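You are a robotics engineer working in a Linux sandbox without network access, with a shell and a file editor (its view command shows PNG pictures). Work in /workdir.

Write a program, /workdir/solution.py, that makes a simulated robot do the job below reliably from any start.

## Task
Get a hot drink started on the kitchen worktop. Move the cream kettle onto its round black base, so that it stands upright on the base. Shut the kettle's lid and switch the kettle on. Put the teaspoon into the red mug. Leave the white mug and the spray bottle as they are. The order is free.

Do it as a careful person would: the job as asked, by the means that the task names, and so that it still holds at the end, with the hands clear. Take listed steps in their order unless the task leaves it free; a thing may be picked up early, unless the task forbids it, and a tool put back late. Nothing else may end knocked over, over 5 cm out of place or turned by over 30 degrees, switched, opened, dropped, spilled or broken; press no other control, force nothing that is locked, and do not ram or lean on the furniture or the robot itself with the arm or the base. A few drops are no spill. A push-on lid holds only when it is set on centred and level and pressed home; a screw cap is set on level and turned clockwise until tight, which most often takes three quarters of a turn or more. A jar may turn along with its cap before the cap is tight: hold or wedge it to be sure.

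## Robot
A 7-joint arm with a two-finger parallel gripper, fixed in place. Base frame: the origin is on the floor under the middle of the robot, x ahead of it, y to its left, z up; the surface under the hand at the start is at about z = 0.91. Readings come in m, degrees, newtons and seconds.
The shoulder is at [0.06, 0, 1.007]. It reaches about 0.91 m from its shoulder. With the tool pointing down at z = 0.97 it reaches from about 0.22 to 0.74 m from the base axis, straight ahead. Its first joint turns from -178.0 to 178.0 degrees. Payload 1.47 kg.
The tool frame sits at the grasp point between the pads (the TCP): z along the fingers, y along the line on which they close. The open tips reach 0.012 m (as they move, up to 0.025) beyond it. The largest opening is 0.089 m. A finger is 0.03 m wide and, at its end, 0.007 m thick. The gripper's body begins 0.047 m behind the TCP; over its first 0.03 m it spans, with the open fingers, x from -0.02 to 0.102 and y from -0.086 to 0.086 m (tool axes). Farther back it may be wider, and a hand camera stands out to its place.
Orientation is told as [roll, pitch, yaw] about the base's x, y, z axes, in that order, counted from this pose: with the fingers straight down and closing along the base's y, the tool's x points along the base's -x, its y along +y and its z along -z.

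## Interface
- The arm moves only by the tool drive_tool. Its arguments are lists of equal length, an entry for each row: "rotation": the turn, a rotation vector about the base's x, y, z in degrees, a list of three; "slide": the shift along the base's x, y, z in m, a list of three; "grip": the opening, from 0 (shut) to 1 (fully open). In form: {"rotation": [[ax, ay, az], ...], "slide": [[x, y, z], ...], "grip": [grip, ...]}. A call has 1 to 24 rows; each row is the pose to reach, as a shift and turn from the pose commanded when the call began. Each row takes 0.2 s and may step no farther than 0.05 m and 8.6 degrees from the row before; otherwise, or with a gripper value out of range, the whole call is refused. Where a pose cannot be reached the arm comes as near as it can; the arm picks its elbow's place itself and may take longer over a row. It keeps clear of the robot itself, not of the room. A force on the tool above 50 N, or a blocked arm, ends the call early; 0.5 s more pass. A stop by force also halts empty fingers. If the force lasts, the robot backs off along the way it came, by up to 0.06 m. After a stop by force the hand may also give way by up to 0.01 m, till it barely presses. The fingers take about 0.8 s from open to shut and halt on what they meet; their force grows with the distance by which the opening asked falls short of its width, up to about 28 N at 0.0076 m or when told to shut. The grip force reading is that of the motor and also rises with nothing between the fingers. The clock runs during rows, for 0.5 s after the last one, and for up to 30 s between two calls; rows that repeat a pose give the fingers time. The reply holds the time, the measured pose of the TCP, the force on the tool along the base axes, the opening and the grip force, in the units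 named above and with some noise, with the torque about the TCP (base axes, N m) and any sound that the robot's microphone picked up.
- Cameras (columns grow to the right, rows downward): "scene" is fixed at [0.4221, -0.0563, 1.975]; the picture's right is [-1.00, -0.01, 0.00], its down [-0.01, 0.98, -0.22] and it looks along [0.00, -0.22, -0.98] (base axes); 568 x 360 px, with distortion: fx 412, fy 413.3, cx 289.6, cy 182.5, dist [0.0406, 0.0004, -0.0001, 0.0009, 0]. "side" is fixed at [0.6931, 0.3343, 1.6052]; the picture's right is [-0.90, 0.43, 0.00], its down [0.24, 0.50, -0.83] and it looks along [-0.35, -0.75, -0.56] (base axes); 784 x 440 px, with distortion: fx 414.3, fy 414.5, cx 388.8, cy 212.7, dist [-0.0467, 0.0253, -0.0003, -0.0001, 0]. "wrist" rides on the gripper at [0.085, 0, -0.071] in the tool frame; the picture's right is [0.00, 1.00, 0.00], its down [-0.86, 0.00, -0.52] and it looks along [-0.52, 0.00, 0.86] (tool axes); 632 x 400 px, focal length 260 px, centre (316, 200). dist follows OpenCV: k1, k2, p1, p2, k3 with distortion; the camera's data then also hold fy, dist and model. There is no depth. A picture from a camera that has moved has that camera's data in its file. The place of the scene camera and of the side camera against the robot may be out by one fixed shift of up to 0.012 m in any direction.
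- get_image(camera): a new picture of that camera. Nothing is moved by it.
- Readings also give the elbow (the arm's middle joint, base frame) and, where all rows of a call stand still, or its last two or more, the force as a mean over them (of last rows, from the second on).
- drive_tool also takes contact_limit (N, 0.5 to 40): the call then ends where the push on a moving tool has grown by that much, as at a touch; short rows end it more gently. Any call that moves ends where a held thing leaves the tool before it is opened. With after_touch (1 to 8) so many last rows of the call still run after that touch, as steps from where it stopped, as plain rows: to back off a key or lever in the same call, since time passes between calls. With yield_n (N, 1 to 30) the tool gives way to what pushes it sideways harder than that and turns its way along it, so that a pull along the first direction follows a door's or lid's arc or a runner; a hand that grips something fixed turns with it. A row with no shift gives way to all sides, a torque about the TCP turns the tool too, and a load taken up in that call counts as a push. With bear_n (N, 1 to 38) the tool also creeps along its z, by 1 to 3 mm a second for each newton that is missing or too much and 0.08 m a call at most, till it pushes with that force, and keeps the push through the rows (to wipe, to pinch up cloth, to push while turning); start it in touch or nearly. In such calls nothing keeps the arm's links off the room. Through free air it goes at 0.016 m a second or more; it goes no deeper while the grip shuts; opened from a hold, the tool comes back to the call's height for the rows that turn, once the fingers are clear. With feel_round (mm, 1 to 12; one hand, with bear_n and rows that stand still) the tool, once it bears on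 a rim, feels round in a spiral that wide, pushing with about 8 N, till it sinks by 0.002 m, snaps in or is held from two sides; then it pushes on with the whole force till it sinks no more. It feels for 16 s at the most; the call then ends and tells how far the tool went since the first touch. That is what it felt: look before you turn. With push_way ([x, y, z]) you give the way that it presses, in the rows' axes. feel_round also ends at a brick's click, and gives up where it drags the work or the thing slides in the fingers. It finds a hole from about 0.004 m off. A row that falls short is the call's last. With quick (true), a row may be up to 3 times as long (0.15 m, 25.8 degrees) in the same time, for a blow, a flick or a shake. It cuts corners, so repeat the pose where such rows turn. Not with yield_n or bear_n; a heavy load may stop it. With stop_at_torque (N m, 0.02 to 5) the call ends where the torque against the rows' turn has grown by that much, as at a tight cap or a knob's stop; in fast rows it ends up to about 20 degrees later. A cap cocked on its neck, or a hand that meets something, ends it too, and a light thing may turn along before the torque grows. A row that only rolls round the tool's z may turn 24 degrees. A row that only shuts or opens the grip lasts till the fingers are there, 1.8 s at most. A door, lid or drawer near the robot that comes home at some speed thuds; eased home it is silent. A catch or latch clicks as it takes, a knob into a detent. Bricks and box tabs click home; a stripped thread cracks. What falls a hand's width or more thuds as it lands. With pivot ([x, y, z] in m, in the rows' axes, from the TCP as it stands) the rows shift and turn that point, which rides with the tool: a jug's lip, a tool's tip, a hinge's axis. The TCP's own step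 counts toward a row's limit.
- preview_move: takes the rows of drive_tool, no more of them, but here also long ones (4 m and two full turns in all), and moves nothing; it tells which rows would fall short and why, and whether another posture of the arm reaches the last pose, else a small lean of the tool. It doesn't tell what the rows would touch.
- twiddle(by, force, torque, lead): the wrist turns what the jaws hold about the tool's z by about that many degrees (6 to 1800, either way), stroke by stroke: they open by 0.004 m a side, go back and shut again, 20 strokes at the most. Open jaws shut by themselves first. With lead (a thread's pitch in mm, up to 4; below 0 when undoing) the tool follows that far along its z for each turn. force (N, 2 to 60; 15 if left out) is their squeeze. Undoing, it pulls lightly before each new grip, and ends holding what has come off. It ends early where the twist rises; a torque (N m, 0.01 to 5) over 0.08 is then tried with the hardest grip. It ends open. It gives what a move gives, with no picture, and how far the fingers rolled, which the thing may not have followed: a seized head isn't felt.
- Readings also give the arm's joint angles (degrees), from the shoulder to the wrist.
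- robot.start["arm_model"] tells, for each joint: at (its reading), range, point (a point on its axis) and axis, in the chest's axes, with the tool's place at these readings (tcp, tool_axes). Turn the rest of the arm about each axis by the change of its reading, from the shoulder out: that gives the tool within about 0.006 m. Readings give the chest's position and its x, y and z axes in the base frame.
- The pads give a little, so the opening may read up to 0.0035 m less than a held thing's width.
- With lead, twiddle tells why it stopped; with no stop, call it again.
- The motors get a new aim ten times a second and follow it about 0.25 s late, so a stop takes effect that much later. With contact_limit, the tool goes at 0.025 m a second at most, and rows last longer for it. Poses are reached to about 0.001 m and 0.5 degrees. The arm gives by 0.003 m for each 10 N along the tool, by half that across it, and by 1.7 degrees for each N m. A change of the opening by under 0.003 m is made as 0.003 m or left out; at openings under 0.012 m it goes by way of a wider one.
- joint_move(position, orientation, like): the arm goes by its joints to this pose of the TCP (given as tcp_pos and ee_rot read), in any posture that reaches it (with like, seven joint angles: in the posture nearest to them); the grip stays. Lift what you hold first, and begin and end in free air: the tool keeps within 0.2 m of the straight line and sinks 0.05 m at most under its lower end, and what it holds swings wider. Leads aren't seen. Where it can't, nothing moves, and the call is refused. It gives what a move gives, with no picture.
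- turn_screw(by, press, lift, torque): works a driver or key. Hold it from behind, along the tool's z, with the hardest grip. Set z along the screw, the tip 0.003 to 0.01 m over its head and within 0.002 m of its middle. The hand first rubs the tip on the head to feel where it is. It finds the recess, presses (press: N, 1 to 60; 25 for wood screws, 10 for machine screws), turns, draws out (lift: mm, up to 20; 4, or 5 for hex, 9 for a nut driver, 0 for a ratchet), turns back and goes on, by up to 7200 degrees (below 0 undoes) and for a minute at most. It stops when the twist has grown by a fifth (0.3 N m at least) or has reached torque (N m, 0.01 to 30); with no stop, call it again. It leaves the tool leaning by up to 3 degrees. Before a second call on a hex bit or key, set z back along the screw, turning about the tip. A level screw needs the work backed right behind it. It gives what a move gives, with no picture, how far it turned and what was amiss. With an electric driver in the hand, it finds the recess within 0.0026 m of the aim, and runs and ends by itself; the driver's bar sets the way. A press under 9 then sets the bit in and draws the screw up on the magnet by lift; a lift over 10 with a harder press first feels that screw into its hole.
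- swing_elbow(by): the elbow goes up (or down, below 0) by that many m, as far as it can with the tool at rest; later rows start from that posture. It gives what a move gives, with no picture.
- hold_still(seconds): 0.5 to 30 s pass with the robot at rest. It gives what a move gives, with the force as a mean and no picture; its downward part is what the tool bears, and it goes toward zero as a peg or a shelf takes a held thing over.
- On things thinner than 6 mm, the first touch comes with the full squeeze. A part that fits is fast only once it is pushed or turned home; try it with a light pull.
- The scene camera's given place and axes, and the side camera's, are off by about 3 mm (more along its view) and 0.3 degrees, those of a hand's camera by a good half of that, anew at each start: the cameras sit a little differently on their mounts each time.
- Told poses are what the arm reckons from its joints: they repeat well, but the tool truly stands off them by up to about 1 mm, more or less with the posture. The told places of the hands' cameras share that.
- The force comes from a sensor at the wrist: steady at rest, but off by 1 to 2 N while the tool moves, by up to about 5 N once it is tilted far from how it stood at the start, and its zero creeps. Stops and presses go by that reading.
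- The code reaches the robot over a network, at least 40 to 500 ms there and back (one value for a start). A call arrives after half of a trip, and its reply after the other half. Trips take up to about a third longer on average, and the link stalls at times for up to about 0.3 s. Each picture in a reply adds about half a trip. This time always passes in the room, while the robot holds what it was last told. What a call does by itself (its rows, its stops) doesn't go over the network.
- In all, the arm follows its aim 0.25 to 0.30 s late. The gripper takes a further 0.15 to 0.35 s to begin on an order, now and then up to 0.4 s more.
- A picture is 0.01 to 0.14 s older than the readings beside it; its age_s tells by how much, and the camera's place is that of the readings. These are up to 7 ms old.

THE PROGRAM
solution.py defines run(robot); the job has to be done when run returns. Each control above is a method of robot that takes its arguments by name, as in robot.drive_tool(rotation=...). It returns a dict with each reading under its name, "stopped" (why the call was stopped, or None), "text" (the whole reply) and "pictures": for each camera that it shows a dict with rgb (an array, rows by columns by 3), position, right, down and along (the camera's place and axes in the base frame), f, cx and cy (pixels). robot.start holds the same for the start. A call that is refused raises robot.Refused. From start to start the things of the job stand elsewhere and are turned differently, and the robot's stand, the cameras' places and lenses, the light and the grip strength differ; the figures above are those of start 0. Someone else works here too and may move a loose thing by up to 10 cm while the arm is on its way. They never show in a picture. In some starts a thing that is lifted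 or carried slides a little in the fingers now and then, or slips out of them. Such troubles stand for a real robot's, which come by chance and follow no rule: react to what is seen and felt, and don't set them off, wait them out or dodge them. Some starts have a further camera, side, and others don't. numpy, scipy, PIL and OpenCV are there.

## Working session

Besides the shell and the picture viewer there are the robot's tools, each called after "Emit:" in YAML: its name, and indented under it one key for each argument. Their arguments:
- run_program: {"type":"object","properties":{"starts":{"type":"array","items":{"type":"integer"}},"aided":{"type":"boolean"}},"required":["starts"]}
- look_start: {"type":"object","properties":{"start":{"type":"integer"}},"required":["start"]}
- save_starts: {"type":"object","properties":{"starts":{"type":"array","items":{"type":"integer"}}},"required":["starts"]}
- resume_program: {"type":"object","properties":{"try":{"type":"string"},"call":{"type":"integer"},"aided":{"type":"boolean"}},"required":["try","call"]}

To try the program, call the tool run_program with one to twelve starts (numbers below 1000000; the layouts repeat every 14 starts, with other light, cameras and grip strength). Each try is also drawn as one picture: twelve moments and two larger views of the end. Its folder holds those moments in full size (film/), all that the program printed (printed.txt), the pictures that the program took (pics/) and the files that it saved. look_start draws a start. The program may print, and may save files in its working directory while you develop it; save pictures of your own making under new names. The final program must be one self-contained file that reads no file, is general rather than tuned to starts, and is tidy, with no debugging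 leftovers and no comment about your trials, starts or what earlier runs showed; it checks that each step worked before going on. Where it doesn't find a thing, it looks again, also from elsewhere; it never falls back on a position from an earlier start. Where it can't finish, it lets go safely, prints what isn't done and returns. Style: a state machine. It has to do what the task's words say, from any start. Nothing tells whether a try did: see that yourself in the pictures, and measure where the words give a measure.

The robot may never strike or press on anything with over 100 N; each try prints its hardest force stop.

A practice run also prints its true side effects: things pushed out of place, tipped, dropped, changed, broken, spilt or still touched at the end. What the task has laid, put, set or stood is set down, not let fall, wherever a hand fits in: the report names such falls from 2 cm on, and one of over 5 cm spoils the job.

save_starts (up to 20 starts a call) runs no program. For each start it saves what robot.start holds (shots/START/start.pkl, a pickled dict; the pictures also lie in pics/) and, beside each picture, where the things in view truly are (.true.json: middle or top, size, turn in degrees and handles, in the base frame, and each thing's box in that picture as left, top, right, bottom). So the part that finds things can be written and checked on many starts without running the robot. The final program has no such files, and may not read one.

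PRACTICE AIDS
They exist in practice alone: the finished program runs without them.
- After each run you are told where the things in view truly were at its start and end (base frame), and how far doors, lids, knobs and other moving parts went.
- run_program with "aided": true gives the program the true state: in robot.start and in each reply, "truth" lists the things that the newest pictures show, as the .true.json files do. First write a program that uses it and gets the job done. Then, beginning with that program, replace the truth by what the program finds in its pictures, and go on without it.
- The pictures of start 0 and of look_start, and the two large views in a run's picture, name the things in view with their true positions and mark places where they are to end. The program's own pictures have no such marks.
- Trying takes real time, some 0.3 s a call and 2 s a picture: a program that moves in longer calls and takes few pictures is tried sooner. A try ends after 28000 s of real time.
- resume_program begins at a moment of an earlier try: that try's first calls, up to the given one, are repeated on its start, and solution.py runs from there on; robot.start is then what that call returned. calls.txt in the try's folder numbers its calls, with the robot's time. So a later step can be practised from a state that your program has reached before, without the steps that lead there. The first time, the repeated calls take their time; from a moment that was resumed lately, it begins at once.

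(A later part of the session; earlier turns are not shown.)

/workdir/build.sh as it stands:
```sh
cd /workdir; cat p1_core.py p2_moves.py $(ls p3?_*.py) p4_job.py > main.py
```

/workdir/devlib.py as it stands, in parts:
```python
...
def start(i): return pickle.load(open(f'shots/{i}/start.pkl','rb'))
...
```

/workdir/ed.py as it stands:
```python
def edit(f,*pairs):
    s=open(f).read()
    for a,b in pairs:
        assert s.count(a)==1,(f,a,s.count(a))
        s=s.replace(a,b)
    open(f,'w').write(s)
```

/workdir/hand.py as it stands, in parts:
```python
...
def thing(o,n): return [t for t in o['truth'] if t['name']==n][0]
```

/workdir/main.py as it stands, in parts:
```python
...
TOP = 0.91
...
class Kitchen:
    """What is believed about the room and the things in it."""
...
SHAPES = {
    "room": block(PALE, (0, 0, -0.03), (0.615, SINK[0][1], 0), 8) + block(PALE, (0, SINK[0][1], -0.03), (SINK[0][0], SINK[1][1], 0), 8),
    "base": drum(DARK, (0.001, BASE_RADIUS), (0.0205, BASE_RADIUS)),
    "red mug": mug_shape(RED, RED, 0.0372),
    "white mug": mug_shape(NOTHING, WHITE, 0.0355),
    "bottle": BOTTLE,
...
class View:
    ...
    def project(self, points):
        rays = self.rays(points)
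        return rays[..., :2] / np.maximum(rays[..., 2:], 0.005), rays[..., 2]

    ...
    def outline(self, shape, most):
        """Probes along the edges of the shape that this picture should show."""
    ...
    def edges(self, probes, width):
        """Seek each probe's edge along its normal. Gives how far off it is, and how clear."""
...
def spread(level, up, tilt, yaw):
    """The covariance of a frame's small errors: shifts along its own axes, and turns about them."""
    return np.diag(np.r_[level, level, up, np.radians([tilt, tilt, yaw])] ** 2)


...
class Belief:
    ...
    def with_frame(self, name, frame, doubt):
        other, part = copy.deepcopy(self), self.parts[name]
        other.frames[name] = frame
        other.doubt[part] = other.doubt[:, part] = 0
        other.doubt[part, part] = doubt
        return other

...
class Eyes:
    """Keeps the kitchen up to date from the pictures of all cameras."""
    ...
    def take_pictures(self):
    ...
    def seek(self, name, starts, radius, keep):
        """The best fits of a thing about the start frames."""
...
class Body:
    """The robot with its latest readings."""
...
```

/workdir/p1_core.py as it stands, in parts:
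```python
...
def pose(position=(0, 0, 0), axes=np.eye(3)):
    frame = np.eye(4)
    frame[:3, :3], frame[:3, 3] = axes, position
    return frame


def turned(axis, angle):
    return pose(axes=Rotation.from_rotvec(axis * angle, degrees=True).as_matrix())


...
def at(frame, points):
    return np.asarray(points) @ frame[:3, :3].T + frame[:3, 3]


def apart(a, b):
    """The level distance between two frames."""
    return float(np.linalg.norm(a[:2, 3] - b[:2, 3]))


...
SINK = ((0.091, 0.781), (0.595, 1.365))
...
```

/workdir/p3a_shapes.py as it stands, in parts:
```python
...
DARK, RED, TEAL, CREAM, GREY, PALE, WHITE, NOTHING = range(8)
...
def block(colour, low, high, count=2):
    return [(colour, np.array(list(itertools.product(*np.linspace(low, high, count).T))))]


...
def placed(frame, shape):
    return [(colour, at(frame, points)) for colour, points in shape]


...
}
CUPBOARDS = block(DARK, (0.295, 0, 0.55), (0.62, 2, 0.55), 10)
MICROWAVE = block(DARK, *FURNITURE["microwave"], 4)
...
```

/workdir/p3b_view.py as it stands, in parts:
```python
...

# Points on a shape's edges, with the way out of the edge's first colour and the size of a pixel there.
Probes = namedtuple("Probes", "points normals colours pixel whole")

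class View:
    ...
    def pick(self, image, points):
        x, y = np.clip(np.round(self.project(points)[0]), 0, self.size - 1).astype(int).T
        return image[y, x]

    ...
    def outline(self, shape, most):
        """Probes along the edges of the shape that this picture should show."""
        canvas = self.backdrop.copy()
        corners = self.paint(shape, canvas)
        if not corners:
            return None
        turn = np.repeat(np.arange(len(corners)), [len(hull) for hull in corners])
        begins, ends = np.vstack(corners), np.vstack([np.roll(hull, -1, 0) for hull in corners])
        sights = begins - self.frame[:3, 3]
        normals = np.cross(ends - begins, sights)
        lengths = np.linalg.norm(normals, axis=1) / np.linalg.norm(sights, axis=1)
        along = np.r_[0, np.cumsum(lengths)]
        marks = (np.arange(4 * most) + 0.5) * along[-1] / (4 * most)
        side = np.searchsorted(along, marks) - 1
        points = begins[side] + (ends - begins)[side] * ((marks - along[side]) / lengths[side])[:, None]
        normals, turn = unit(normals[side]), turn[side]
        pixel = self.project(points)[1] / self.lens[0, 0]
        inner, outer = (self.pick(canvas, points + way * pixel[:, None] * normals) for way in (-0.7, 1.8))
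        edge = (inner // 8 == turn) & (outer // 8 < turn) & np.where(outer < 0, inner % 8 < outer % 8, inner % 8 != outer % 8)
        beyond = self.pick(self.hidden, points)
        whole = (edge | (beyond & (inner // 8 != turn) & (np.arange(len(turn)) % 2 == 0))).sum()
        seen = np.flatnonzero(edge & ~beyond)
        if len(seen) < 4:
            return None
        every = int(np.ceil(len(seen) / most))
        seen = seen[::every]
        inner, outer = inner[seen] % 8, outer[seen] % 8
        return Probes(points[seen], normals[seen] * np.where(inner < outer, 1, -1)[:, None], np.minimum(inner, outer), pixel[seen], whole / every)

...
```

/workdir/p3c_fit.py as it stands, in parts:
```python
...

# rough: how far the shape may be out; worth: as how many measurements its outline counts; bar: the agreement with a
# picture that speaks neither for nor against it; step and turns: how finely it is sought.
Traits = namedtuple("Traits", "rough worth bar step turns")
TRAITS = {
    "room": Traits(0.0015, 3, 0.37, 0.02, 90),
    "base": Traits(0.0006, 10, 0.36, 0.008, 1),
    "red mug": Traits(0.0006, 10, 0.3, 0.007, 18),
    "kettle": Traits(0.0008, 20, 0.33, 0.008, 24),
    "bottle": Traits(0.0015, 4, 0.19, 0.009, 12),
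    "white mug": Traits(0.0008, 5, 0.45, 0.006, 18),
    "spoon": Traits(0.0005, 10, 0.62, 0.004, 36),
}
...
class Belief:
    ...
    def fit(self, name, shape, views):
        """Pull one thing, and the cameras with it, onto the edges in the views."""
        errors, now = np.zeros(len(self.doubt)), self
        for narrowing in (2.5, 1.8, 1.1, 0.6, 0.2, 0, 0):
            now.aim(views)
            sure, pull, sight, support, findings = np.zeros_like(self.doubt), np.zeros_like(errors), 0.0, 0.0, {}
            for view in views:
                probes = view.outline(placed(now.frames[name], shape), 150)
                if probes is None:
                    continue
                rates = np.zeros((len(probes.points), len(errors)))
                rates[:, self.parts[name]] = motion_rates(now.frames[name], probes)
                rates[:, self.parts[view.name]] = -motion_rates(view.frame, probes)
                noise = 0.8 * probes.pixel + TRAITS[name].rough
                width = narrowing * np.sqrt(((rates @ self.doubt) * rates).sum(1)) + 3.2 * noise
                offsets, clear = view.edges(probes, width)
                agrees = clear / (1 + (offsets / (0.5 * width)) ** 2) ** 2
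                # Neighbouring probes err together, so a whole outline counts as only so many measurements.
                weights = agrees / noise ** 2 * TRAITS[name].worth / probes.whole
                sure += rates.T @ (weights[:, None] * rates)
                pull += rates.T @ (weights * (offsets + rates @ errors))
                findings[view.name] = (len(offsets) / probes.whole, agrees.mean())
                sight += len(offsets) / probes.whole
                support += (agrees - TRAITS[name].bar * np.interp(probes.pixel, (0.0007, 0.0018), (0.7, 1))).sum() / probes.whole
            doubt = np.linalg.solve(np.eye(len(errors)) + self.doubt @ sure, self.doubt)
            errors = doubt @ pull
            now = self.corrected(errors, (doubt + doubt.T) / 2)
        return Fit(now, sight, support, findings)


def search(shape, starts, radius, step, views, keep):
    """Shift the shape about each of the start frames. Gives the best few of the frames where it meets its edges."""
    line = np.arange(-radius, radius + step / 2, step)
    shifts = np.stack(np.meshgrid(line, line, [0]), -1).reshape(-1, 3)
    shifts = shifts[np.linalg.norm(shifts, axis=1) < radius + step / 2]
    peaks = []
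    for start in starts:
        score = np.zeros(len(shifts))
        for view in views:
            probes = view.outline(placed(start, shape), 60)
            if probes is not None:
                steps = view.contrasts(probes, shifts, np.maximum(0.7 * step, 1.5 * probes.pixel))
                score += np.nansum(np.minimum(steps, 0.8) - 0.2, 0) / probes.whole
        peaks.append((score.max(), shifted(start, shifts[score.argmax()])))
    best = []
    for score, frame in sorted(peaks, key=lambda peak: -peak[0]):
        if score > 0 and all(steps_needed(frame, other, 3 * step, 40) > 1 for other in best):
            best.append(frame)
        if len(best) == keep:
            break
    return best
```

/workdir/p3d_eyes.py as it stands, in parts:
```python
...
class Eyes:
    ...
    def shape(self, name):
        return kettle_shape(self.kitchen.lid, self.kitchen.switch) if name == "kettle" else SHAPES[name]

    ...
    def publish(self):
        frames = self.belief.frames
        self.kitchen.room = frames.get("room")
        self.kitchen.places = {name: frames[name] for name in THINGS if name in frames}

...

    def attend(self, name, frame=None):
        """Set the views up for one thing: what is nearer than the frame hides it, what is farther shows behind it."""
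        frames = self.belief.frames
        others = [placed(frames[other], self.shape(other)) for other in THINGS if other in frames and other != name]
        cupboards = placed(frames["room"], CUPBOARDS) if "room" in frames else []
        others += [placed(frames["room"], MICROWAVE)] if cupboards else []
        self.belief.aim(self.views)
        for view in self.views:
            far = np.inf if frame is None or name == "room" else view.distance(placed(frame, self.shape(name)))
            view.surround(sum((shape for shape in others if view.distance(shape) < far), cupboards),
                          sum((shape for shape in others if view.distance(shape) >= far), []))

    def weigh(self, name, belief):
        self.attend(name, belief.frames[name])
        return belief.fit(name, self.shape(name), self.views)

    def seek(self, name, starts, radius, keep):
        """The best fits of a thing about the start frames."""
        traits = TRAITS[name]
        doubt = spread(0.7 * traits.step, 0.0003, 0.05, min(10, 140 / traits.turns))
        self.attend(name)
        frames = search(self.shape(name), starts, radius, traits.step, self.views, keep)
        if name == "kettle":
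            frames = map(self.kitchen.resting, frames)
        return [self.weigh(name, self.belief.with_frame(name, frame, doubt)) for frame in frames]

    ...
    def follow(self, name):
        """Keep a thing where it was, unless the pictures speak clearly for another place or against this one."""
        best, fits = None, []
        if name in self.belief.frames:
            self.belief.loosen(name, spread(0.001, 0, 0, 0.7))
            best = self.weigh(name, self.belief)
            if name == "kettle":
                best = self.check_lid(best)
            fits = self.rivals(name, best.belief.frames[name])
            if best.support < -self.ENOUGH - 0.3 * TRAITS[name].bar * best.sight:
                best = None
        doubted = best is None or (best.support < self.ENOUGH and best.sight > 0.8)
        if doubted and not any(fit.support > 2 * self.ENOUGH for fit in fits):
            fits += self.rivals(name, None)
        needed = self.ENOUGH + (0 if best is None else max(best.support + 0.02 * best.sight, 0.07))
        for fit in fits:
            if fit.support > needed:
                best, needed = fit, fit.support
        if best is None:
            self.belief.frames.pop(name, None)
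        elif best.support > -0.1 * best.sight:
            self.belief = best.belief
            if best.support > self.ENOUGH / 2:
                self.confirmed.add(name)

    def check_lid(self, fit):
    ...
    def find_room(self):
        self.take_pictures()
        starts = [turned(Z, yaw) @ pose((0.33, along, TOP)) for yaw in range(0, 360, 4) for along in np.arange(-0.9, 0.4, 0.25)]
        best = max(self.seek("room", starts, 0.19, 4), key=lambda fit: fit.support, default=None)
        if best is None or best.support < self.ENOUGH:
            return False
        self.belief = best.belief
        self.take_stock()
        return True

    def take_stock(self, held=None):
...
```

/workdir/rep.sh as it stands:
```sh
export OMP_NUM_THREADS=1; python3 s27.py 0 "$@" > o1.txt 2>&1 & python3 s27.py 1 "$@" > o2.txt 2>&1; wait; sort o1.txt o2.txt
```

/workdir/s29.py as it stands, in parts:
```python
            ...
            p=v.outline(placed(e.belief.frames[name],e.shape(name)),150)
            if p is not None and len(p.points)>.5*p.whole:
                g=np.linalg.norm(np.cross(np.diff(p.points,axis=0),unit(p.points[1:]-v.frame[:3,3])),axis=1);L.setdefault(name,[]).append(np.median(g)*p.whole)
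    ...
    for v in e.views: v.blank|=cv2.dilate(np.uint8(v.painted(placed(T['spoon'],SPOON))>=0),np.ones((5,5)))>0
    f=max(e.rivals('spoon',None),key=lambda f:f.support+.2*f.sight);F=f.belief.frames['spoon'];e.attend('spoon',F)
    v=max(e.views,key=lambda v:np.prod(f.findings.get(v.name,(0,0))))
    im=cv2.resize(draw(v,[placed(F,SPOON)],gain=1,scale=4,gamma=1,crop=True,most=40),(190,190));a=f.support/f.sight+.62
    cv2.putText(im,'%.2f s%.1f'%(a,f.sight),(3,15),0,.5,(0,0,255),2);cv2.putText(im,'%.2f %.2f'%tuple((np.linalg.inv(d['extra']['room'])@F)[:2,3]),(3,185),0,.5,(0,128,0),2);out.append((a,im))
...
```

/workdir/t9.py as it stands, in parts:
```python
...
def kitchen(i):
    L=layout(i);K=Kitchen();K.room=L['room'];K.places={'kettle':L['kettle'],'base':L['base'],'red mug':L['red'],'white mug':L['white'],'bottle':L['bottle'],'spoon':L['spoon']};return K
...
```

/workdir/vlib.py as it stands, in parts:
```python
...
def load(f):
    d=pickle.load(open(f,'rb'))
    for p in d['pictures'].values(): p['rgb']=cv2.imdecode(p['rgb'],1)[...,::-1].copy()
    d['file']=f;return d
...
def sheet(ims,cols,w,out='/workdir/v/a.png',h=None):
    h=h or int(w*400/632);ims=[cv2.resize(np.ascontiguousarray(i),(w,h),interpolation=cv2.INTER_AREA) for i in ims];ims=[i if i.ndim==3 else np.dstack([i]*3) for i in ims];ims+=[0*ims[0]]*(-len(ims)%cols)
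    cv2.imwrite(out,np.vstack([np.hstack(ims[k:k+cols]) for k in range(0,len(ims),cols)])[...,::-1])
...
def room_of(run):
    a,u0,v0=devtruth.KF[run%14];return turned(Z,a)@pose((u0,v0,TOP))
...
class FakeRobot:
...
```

View /workdir/v/a.png

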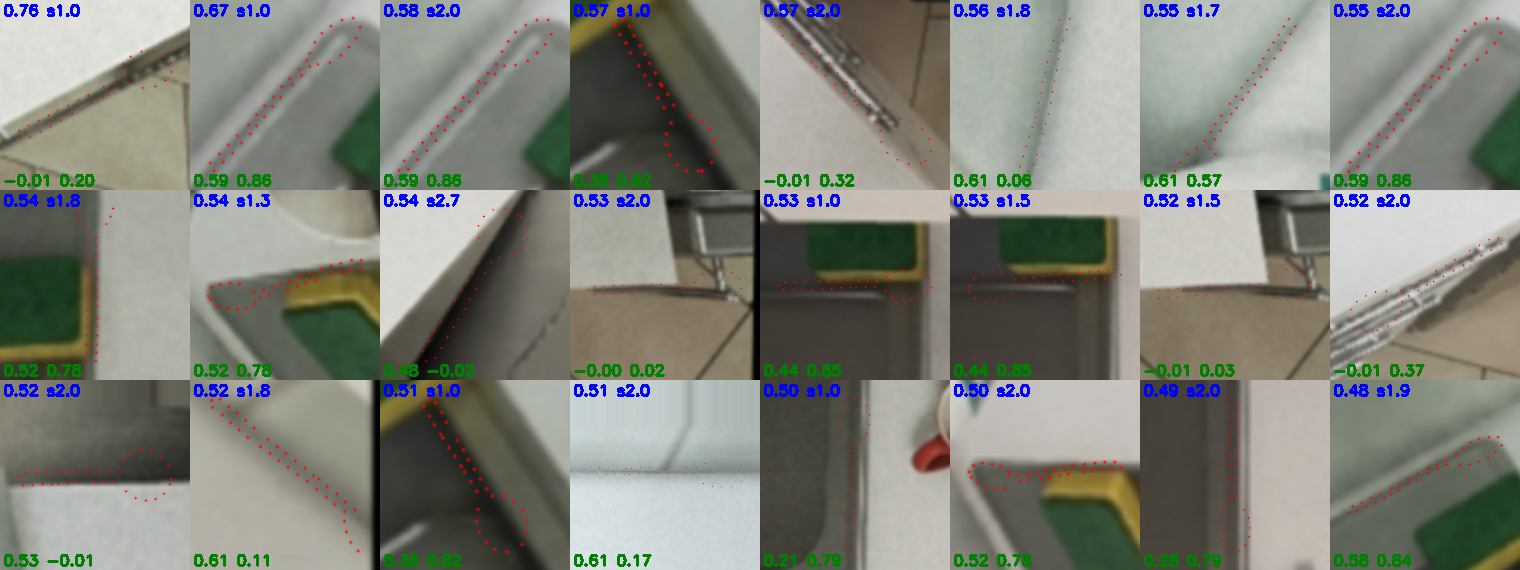

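```bash
cd /workdir && export OMP_NUM_THREADS=1 && python3 - <<'E'
from ed import edit
edit('p3b_view.py',
('''# Points on a shape's edges, with the way out of the edge's first colour and the size of a pixel there.
Probes = namedtuple("Probes", "points normals colours pixel whole")''','''# Points on a shape's edges, with the way out of the edge's first colour, the size of a pixel there, and their spacing.
Probes = namedtuple("Probes", "points normals colours pixel spacing")'''),
('''        lengths = np.linalg.norm(normals, axis=1) / np.linalg.norm(sights, axis=1)
        along = np.r_[0, np.cumsum(lengths)]
        marks = (np.arange(4 * most) + 0.5) * along[-1] / (4 * most)
''','''        lengths = np.linalg.norm(normals, axis=1) / np.linalg.norm(sights, axis=1)
        along = np.r_[0, np.cumsum(lengths)]
        spacing = along[-1] / (4 * most)
        marks = (np.arange(4 * most) + 0.5) * spacing
'''),
('''        beyond = self.pick(self.hidden, points)
        whole = (edge | (beyond & (inner // 8 != turn) & (np.arange(len(turn)) % 2 == 0))).sum()
        seen = np.flatnonzero(edge & ~beyond)
''','''        seen = np.flatnonzero(edge & ~self.pick(self.hidden, points))
'''),
('pixel[seen], whole / every)','pixel[seen], spacing * every)'))
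edit('p3c_fit.py',
('''# rough: how far the shape may be out; worth: as how many measurements its outline counts; bar: the agreement with a
# picture that speaks neither for nor against it; step and turns: how finely it is sought.
Traits = namedtuple("Traits", "rough worth bar step turns")''','''# rough: how far the shape may be out; length: that of a usual outline; worth: as how many measurements this counts;
# bar: the agreement with a picture that speaks neither for nor against the thing; step and turns: how finely it is sought.
Traits = namedtuple("Traits", "rough length worth bar step turns")'''),
('Traits(0.0015, 3, 0.37','Traits(0.0015, 3.0, 3, 0.37'),
('"base": Traits(0.0006, 10','"base": Traits(0.0006, 0.55, 10'),
('"red mug": Traits(0.0006, 10','"red mug": Traits(0.0006, 0.45, 10'),
('Traits(0.0008, 20','Traits(0.0008, 1.4, 20'),
('Traits(0.0015, 4,','Traits(0.0015, 0.5, 4,'),
('Traits(0.0008, 5, 0.45','Traits(0.0008, 0.3, 5, 0.4'),
('Traits(0.0005, 10, 0.62','Traits(0.0005, 0.29, 10, 0.46'),
('''        errors, now = np.zeros(len(self.doubt)), self
''','''        errors, now, traits = np.zeros(len(self.doubt)), self, TRAITS[name]
'''),
('noise = 0.8 * probes.pixel + TRAITS[name].rough','noise, share = 0.8 * probes.pixel + traits.rough, probes.spacing / traits.length'),
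('weights = agrees / noise ** 2 * TRAITS[name].worth / probes.whole','weights = agrees / noise ** 2 * traits.worth * share'),
('(len(offsets) / probes.whole, agrees.mean())','(len(offsets) * share, agrees.mean())'),
('sight += len(offsets) / probes.whole','sight += len(offsets) * share'),
('(agrees - TRAITS[name].bar * np.interp(probes.pixel, (0.0007, 0.0018), (0.7, 1))).sum() / probes.whole','(agrees - traits.bar * np.interp(probes.pixel, (0.0007, 0.0018), (0.7, 1))).sum() * share'),
('def search(shape, starts, radius, step, views, keep):','''def on_border(room, points):
    """Whether the points lie on or beyond the worktop's borders, where lines and shadows can pass for a thing."""
    if room is None:
        return False
    x, y, _ = np.moveaxis(at(np.linalg.inv(room), points), -1, 0)
    return (np.minimum(x, y) < 0.015) | (x > 0.595) | (y > SINK[0][1] - 0.012)


def search(shape, starts, radius, step, views, keep, room):'''),
('''                score += np.nansum(np.minimum(steps, 0.8) - 0.2, 0) / probes.whole
''','''                score += np.nansum(np.minimum(steps, 0.8) - 0.2, 0) * probes.spacing
        score *= 1 - 0.5 * on_border(room, start[:3, 3] + shifts)
'''))
edit('p3d_eyes.py',
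('''        return belief.fit(name, self.shape(name), self.views)
''','''        fit = belief.fit(name, self.shape(name), self.views)
        if name != "room" and on_border(self.kitchen.room, fit.belief.frames[name][:3, 3]):
            return fit._replace(support=fit.support - 0.2 * fit.sight)
        return fit
'''),
('traits.step, self.views, keep)','traits.step, self.views, keep, self.kitchen.room)'),
('''        self.belief = best.belief
        self.take_stock()
''','''        self.belief = best.belief
        self.publish()
        self.take_stock()
'''))
E
sh build.sh; sh rep.sh 025 026; sed -i 's/if p is not None and len(p.points)>.5\*p.whole:/if 0:/; s/f.support+.2\*f.sight/f.support+.1*f.sight/; s/f.sight+.62/f.sight+.46/' s29.py; python3 s29.py
```

```text
                                     ~~~~~~^^^
                    ~~~~~~~~~~~^^
    for r in R[int(sys.argv[1])::2]: replay(r)
    if i==0: assert e.find_room()
  File "/workdir/s27.py", line 11, in replay
  File "/workdir/s27.py", line 28, in <module>
025_start15 2 32s 
026_start16 2 22s 
026_start18 2 24s 0fi bo:--
026_start20 2 32s 
AssertionError
Traceback (most recent call last):
{}
```

View /workdir/v/a.png

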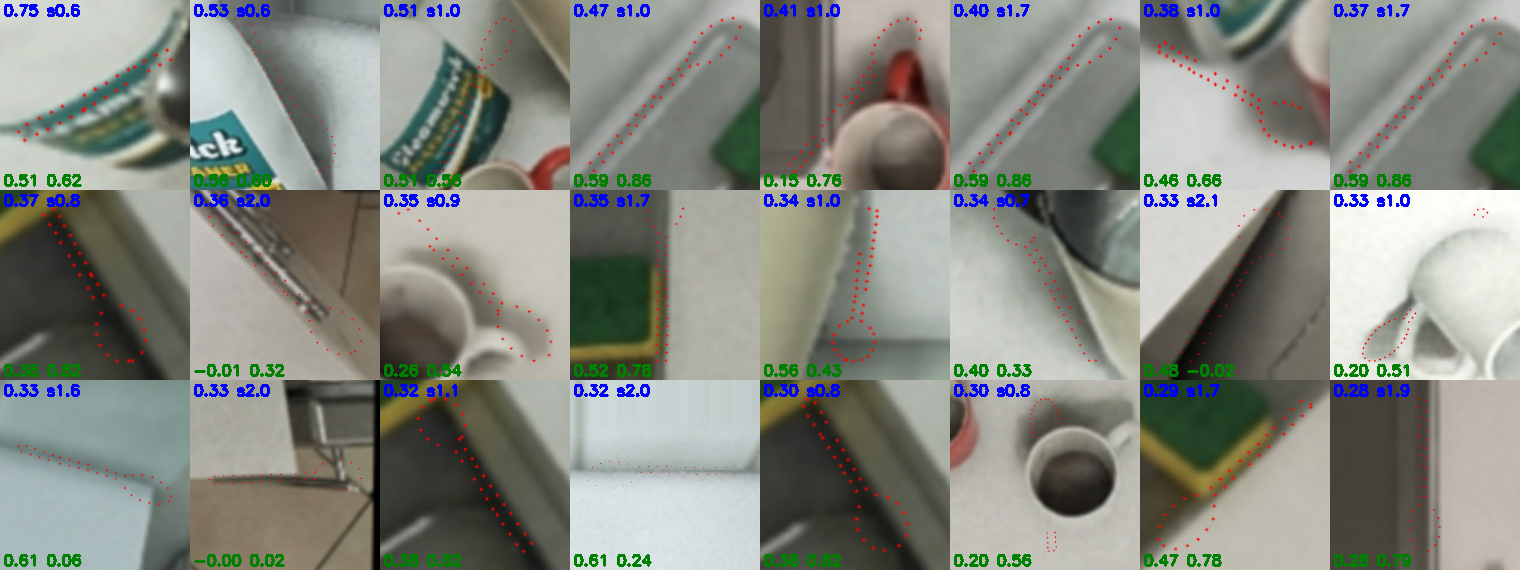

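```bash
cd /workdir && export OMP_NUM_THREADS=1 && cat > s18.py <<'E'
from vlib import *
import sys
R=[r for r in sorted(glob.glob('runs/*')) if glob.glob(r+'/look00.pkl') and r[5:8]>='020']
for r in R[int(sys.argv[1])::2]:
    d=load(r+'/look00.pkl');n=int(r.split('start')[1]);rb=FakeRobot(d,('scene','wrist'));e=Eyes(Body(rb),Kitchen());e.take_pictures()
    starts = [turned(Z, yaw) @ pose((0.33, along, TOP)) for yaw in range(0, 360, 4) for along in np.arange(-0.9, 0.4, 0.25)]
    fs=e.seek("room", starts, 0.19, 5)
    print(n,' | '.join('%.2f/%.1f %d'%(f.support/f.sight+.37,f.sight,1000*apart(f.belief.frames['room'],room_of(n))) for f in fs))
E
python3 s18.py 0 > o1.txt & python3 s18.py 1 > o2.txt; wait; sort -n o1.txt o2.txt
```

```text
1 0.61/1.4 11 | 0.38/1.5 260 | 0.21/1.3 77 | 0.18/1.3 163 | 0.23/1.3 242
2 0.57/1.5 4 | 0.23/1.5 54 | 0.37/1.5 147 | 0.16/1.5 132 | 0.32/1.1 377
3 0.65/1.6 8 | 0.47/1.7 122 | 0.47/1.3 237 | 0.16/1.7 90 | 0.20/1.4 127
4 0.67/1.4 0 | 0.39/1.5 248 | 0.20/1.5 106 | 0.34/1.4 477 | 0.19/1.4 179
5 0.51/1.4 13 | 0.42/1.5 273 | 0.45/1.2 254 | 0.17/1.5 242 | 0.15/1.5 320
6 0.72/1.6 7 | 0.17/1.6 125 | 0.46/1.7 158 | 0.21/1.3 369 | 0.18/1.7 136
7 0.71/1.5 8 | 0.42/1.4 179 | 0.16/1.4 85 | 0.40/1.3 387 | 0.40/1.0 430
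8 0.52/1.4 11 | 0.35/1.4 292 | 0.38/1.6 235 | 0.17/1.4 210 | 0.13/1.3 132
9 0.66/1.5 4 | 0.38/1.6 173 | 0.17/1.8 184 | 0.15/1.6 79 | 0.29/1.3 421
10 0.69/1.8 4 | 0.20/1.7 104 | 0.48/1.8 70 | 0.48/1.5 253 | 0.23/1.6 196
11 0.60/1.5 11 | 0.21/1.5 49 | 0.34/1.6 172 | 0.16/1.6 108 | 0.28/1.6 441
12 0.59/1.5 9 | 0.32/1.7 238 | 0.18/1.5 95 | 0.27/1.6 488 | 0.17/1.7 77
13 0.52/1.7 8 | 0.36/1.5 287 | 0.18/1.5 72 | 0.18/1.4 395 | 0.25/1.4 424
14 0.48/1.4 8 | 0.32/1.4 80 | 0.19/1.3 121 | 0.17/1.3 192 | 0.29/1.4 311
15 0.57/1.6 7 | 0.39/1.5 258 | 0.18/1.5 87 | 0.17/1.6 93 | 0.20/1.5 212
16 0.65/1.4 3 | 0.40/1.6 171 | 0.35/1.6 360 | 0.17/1.3 131 | 0.12/1.5 90
17 0.67/1.7 6 | 0.44/1.4 210 | 0.19/1.7 113 | 0.22/1.3 275 | 0.45/1.2 400
18 0.71/1.4 2 | 0.25/1.5 55 | 0.47/1.6 130 | 0.38/1.4 438 | 0.16/1.9 202
19 0.61/1.3 9 | 0.35/1.1 262 | 0.16/1.1 268 | 0.16/1.1 285 | 0.16/1.1 295
20 0.58/1.8 2 | 0.25/1.7 68 | 0.21/1.8 67 | 0.37/1.6 235 | 0.35/1.6 307
21 0.54/1.6 11 | 0.30/1.5 47 | 0.37/1.4 180 | 0.36/1.5 207 | 0.18/1.4 113
25 0.40/1.5 25 | 0.24/1.6 171 | 0.21/1.5 71 | 0.13/1.5 106 | 0.26/1.1 1008
```

```bash
cd /workdir && export OMP_NUM_THREADS=1 && python3 - <<'E'
from ed import edit
edit('p3c_fit.py',('Traits(0.0015, 3.0, 3, 0.37, 0.02, 90)','Traits(0.0015, 3.0, 3, 0.4, 0.009, 200)'))
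edit('p3d_eyes.py',
('''        best = max(self.seek("room", starts, 0.19, 4), key=lambda fit: fit.support, default=None)
''','''        self.attend("room")
        rough = search(SHAPES["room"], starts, 0.19, 0.02, self.views, 4, None)
        starts = [turned(Z, turn) @ frame for frame in rough for turn in range(-3, 4)]
        best = max(self.seek("room", starts, 0.06, 4), key=lambda fit: fit.support, default=None)
'''))
edit('s18.py',('''fs=e.seek("room", starts, 0.19, 5)''','''e.attend("room");rough = search(SHAPES["room"], starts, 0.19, 0.02, e.views, 4, None);fs=e.seek("room",[turned(Z, turn) @ frame for frame in rough for turn in range(-3, 4)], 0.06, 4)'''),('+.37','+.4'))
E
sh build.sh; python3 s18.py 0 > o1.txt & python3 s18.py 1 > o2.txt; wait; sort -n o1.txt o2.txt | cut -c1-52 | paste - -; sh rep.sh 025 026
```

```text
1 0.69/1.4 4 | 0.32/1.5 40 | 0.43/1.4 254 | 0.31/1.3	2 0.55/1.6 3 | 0.32/1.5 33 | 0.37/1.5 165 | 0.30/1.5
3 0.67/1.6 7 | 0.48/1.6 139 | 0.52/1.3 225 | 0.35/1.	4 0.55/1.5 12 | 0.53/1.5 12 | 0.41/1.5 246 | 0.36/1.
5 0.44/1.4 4 | 0.42/1.5 275 | 0.39/1.5 235 | 0.36/1.	6 0.64/1.7 11 | 0.35/1.6 44 | 0.43/1.6 21 | 0.40/1.7
7 0.73/1.5 2 | 0.43/1.5 150 | 0.27/1.5 38 | 0.41/1.3	8 0.52/1.4 5 | 0.39/1.6 214 | 0.33/1.6 251 | 0.34/1.
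9 0.70/1.5 2 | 0.44/1.5 197 | 0.45/1.6 168 | 0.22/1.	10 0.67/1.7 5 | 0.54/1.8 68 | 0.46/1.6 229 | 0.29/1.
11 0.67/1.5 6 | 0.44/1.6 158 | 0.38/1.6 127 | 0.25/1	12 0.57/1.5 3 | 0.29/1.6 29 | 0.37/1.7 182 | 0.28/1.
13 0.47/1.6 8 | 0.33/1.7 22 | 0.42/1.5 294 | 0.37/1.	14 0.54/1.4 7 | 0.26/1.4 37 | 0.31/1.4 63 | 0.30/1.5
15 0.60/1.6 3 | 0.36/1.6 22 | 0.38/1.5 260 | 0.28/1.	16 0.64/1.5 4 | 0.41/1.6 184 | 0.30/1.5 27 | 0.36/1.
17 0.69/1.7 2 | 0.48/1.4 203 | 0.46/1.3 282 | 0.31/1	18 0.71/1.4 3 | 0.45/1.5 67 | 0.30/1.5 40 | 0.33/1.5
19 0.56/1.3 7 | 0.36/1.3 23 | 0.38/1.2 277 | 0.24/1.	20 0.54/1.8 4 | 0.36/1.7 30 | 0.36/1.6 236 | 0.29/1.
21 0.60/1.6 1 | 0.34/1.5 35 | 0.43/1.4 181 | 0.31/1.	25 0.50/1.5 16 | 0.39/1.6 157 | 0.27/1.5 38 | 0.20/1
025_start15 2 32s 
025_start25 2 23s 
026_start16 2 24s 1su re:4/-30
026_start17 2 25s 0fi bo:--
026_start18 2 25s 0fi bo:--
026_start19 3 37s 0fi bo:13/13 | 1su bo:12/10
026_start20 2 37s 
026_start21 2 35s 0fi bo:--
```

```bash
cd /workdir && export OMP_NUM_THREADS=1 && python3 - <<'E'
from ed import edit
edit('p3d_eyes.py',
('''    def attend(self, name, frame=None):
        """Set the views up for one thing: what is nearer than the frame hides it, what is farther shows behind it."""
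        frames = self.belief.frames
''','''    def attend(self, name, frame=None):
        """Set the views up for one thing: what is nearer than the frame hides it, what is farther shows behind it."""
        frames = self.belief.frames if frame is None else {**self.belief.frames, name: frame}
'''))
edit('p3a_shapes.py',('CUPBOARDS = block(DARK, (0.295, 0, 0.55), (0.62, 2, 0.55), 10)','CUPBOARDS = block(DARK, (0.295, 0, 0.55), (0.62, 2, 0.55), 10)'))
E
sh build.sh; python3 s18.py 0 > o1.txt & python3 s18.py 1 > o2.txt; wait; sort -n o1.txt o2.txt | cut -c1-52 | paste - -
cat > s30.py <<'E'
from vlib import *
ims=[]
for r in (5,13,25):
    d=load(glob.glob('runs/02*_start%d/look00.pkl'%r)[0]);rb=FakeRobot(d,('scene','wrist'));e=Eyes(Body(rb),Kitchen());e.take_pictures()
    f=e.weigh('room',e.belief.with_frame('room',room_of(r),spread(.003,.0003,.05,.2)));print(r,f.findings)
    for v in e.views:
        p=v.outline(placed(f.belief.frames['room'],SHAPES['room']),150);w=3.2*(.8*p.pixel+.0015);o,c=v.edges(p,w);a=c/(1+(o/(.5*w))**2)**2
        im=np.uint8(v.image).copy()
        for x,aa in zip(v.project(p.points)[0],a): cv2.circle(im,tuple(np.round(x).astype(int).tolist()),2,(int(255*(1-aa)),int(255*aa),0),-1)
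        ims.append(im)
sheet(ims,2,632)
E
python3 s30.py
```

```text
1 0.63/1.3 4 | 0.28/1.4 41 | 0.45/1.3 254 | 0.27/1.2	2 0.64/1.2 3 | 0.37/1.1 33 | 0.46/1.3 164 | 0.36/1.2
3 0.72/1.4 7 | 0.50/1.4 139 | 0.53/1.2 225 | 0.37/1.	4 0.56/1.1 13 | 0.57/1.1 13 | 0.43/1.2 246 | 0.37/1.
5 0.54/1.1 4 | 0.48/1.3 274 | 0.47/1.2 235 | 0.43/1.	6 0.62/1.5 12 | 0.31/1.5 45 | 0.45/1.6 21 | 0.41/1.7
7 0.73/1.5 2 | 0.43/1.5 150 | 0.27/1.5 38 | 0.41/1.3	8 0.66/1.1 5 | 0.47/1.3 214 | 0.39/1.4 251 | 0.41/1.
9 0.74/1.4 2 | 0.50/1.4 196 | 0.48/1.4 168 | 0.26/1.	10 0.74/1.5 5 | 0.59/1.5 67 | 0.45/1.3 230 | 0.34/1.
11 0.66/1.4 6 | 0.48/1.5 158 | 0.40/1.4 126 | 0.26/1	12 0.54/1.4 3 | 0.27/1.5 29 | 0.39/1.5 182 | 0.28/1.
13 0.58/1.3 8 | 0.39/1.4 22 | 0.50/1.2 294 | 0.46/1.	14 0.66/1.1 7 | 0.33/1.0 37 | 0.38/1.1 63 | 0.37/1.2
15 0.59/1.5 3 | 0.32/1.4 23 | 0.41/1.4 260 | 0.29/1.	16 0.64/1.5 4 | 0.40/1.6 184 | 0.30/1.5 27 | 0.40/1.
17 0.68/1.7 2 | 0.46/1.4 203 | 0.47/1.3 282 | 0.32/1	18 0.74/1.4 3 | 0.49/1.4 67 | 0.35/1.3 40 | 0.36/1.3
19 0.69/1.0 7 | 0.48/1.0 23 | 0.47/1.0 278 | 0.31/1.	20 0.62/1.4 5 | 0.39/1.3 30 | 0.43/1.4 236 | 0.32/1.
21 0.71/1.2 1 | 0.41/1.2 35 | 0.53/1.1 181 | 0.39/1.	25 0.52/1.4 14 | 0.41/1.5 157 | 0.29/1.3 38 | 0.17/1
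5 {'scene': (np.float64(0.629993390635461), np.float64(0.7383208681200152)), 'wrist': (np.float64(0.4870258264680359), np.float64(0.2976381796331212))}
13 {'scene': (np.float64(0.6845301672585741), np.float64(0.6004891966697871)), 'wrist': (np.float64(0.6571217684616553), np.float64(0.7524616460762154))}
25 {'scene': (np.float64(0.7490277775821262), np.float64(0.4434980866547134)), 'wrist': (np.float64(0.5977315893374827), np.float64(0.7474861583554591))}
```

View /workdir/v/a.png

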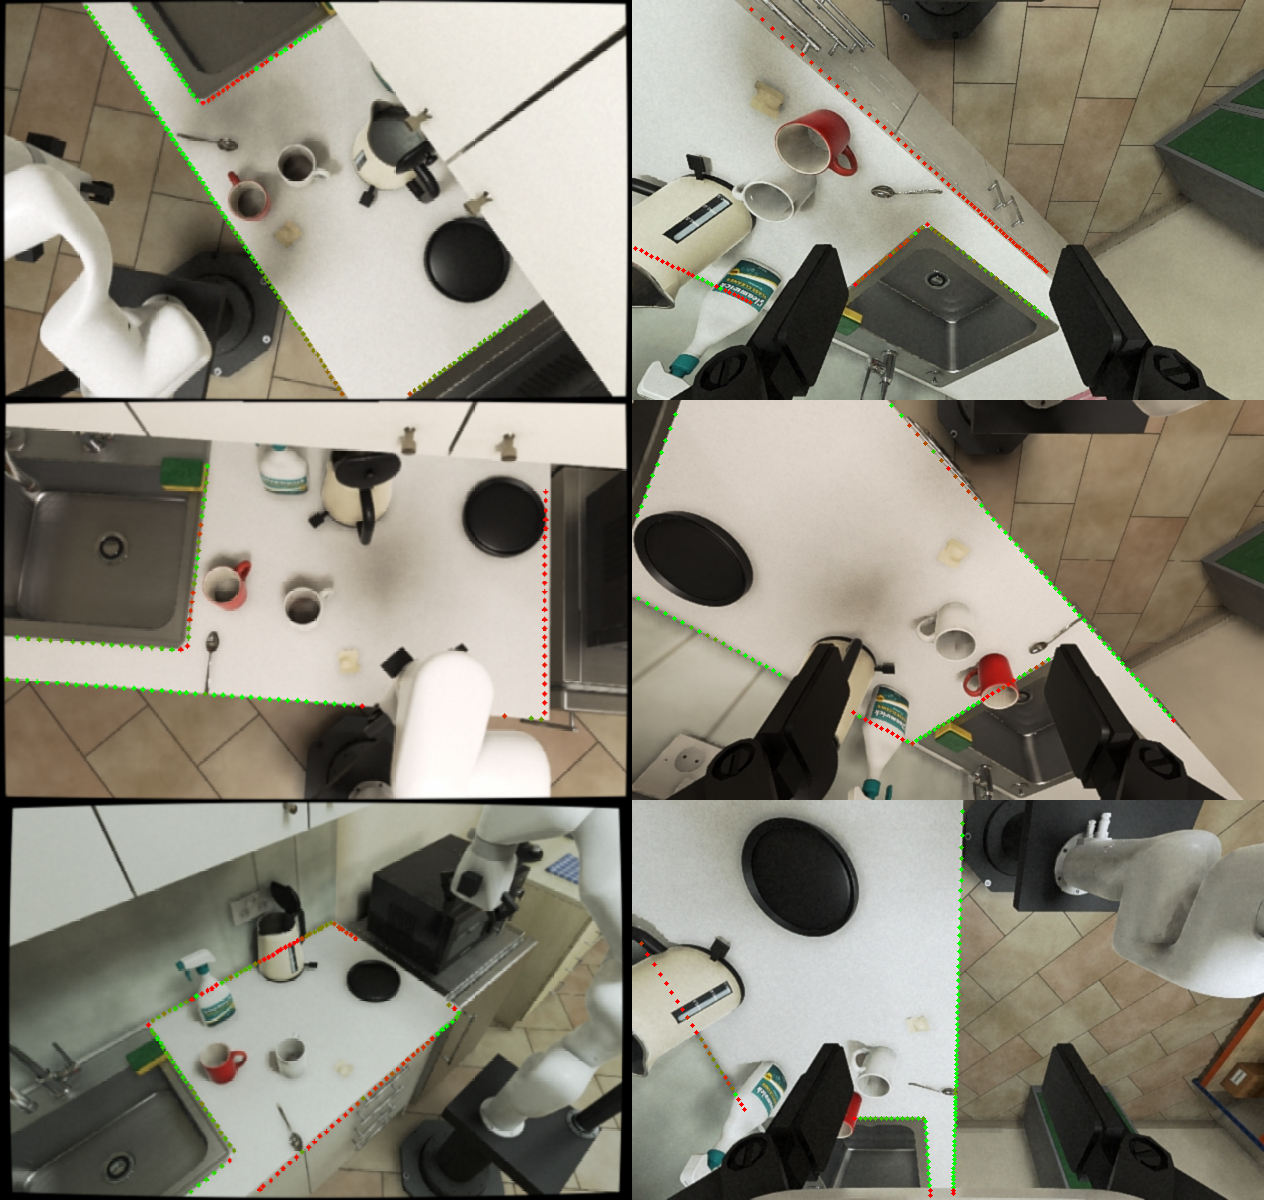

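```bash
cd /workdir && ls && wc -l p*.py main.py
```

```text
__pycache__
ag1.pkl
ag2.pkl
arm.py
build.sh
cams.pkl
dev_aided.py
dev_run.py
devlib.py
devtruth.py
ed.py
exp_grip.py
exp_spoon.py
exp_state.py
hand.py
last.sh
lk.py
main.py
mont.py
o1.txt
o2.txt
p1_core.py
p2_moves.py
p3a_shapes.py
p3b_view.py
p3c_fit.py
p3d_eyes.py
p4_job.py
p4_old.txt
pics
rep.sh
res.pkl
runs
s1.py
s10.py
s11.py
s12.py
s13.py
s14.py
s15.py
s16.py
s17.py
s18.py
s19.py
s2.py
s20.py
s21.py
s22.py
s23.py
s24.py
s25.py
s26.py
s27.py
s28.py
s29.py
s3.py
s30.py
s4.py
s5.py
s6.py
s7.py
s8.py
s9.py
shots
solution.py
start0
summ.py
t1.py
t10.py
t11.py
t12.py
t13.py
t14.py
t15.py
t2.py
t3.py
t4.py
t5.py
t6.py
t7.py
t8.py
t9.py
v
vlib.py
why.py
   458 p1_core.py
   231 p2_moves.py
    83 p3a_shapes.py
   138 p3b_view.py
   121 p3c_fit.py
   174 p3d_eyes.py
   502 p4_job.py
  1707 main.py
  3414 total
```

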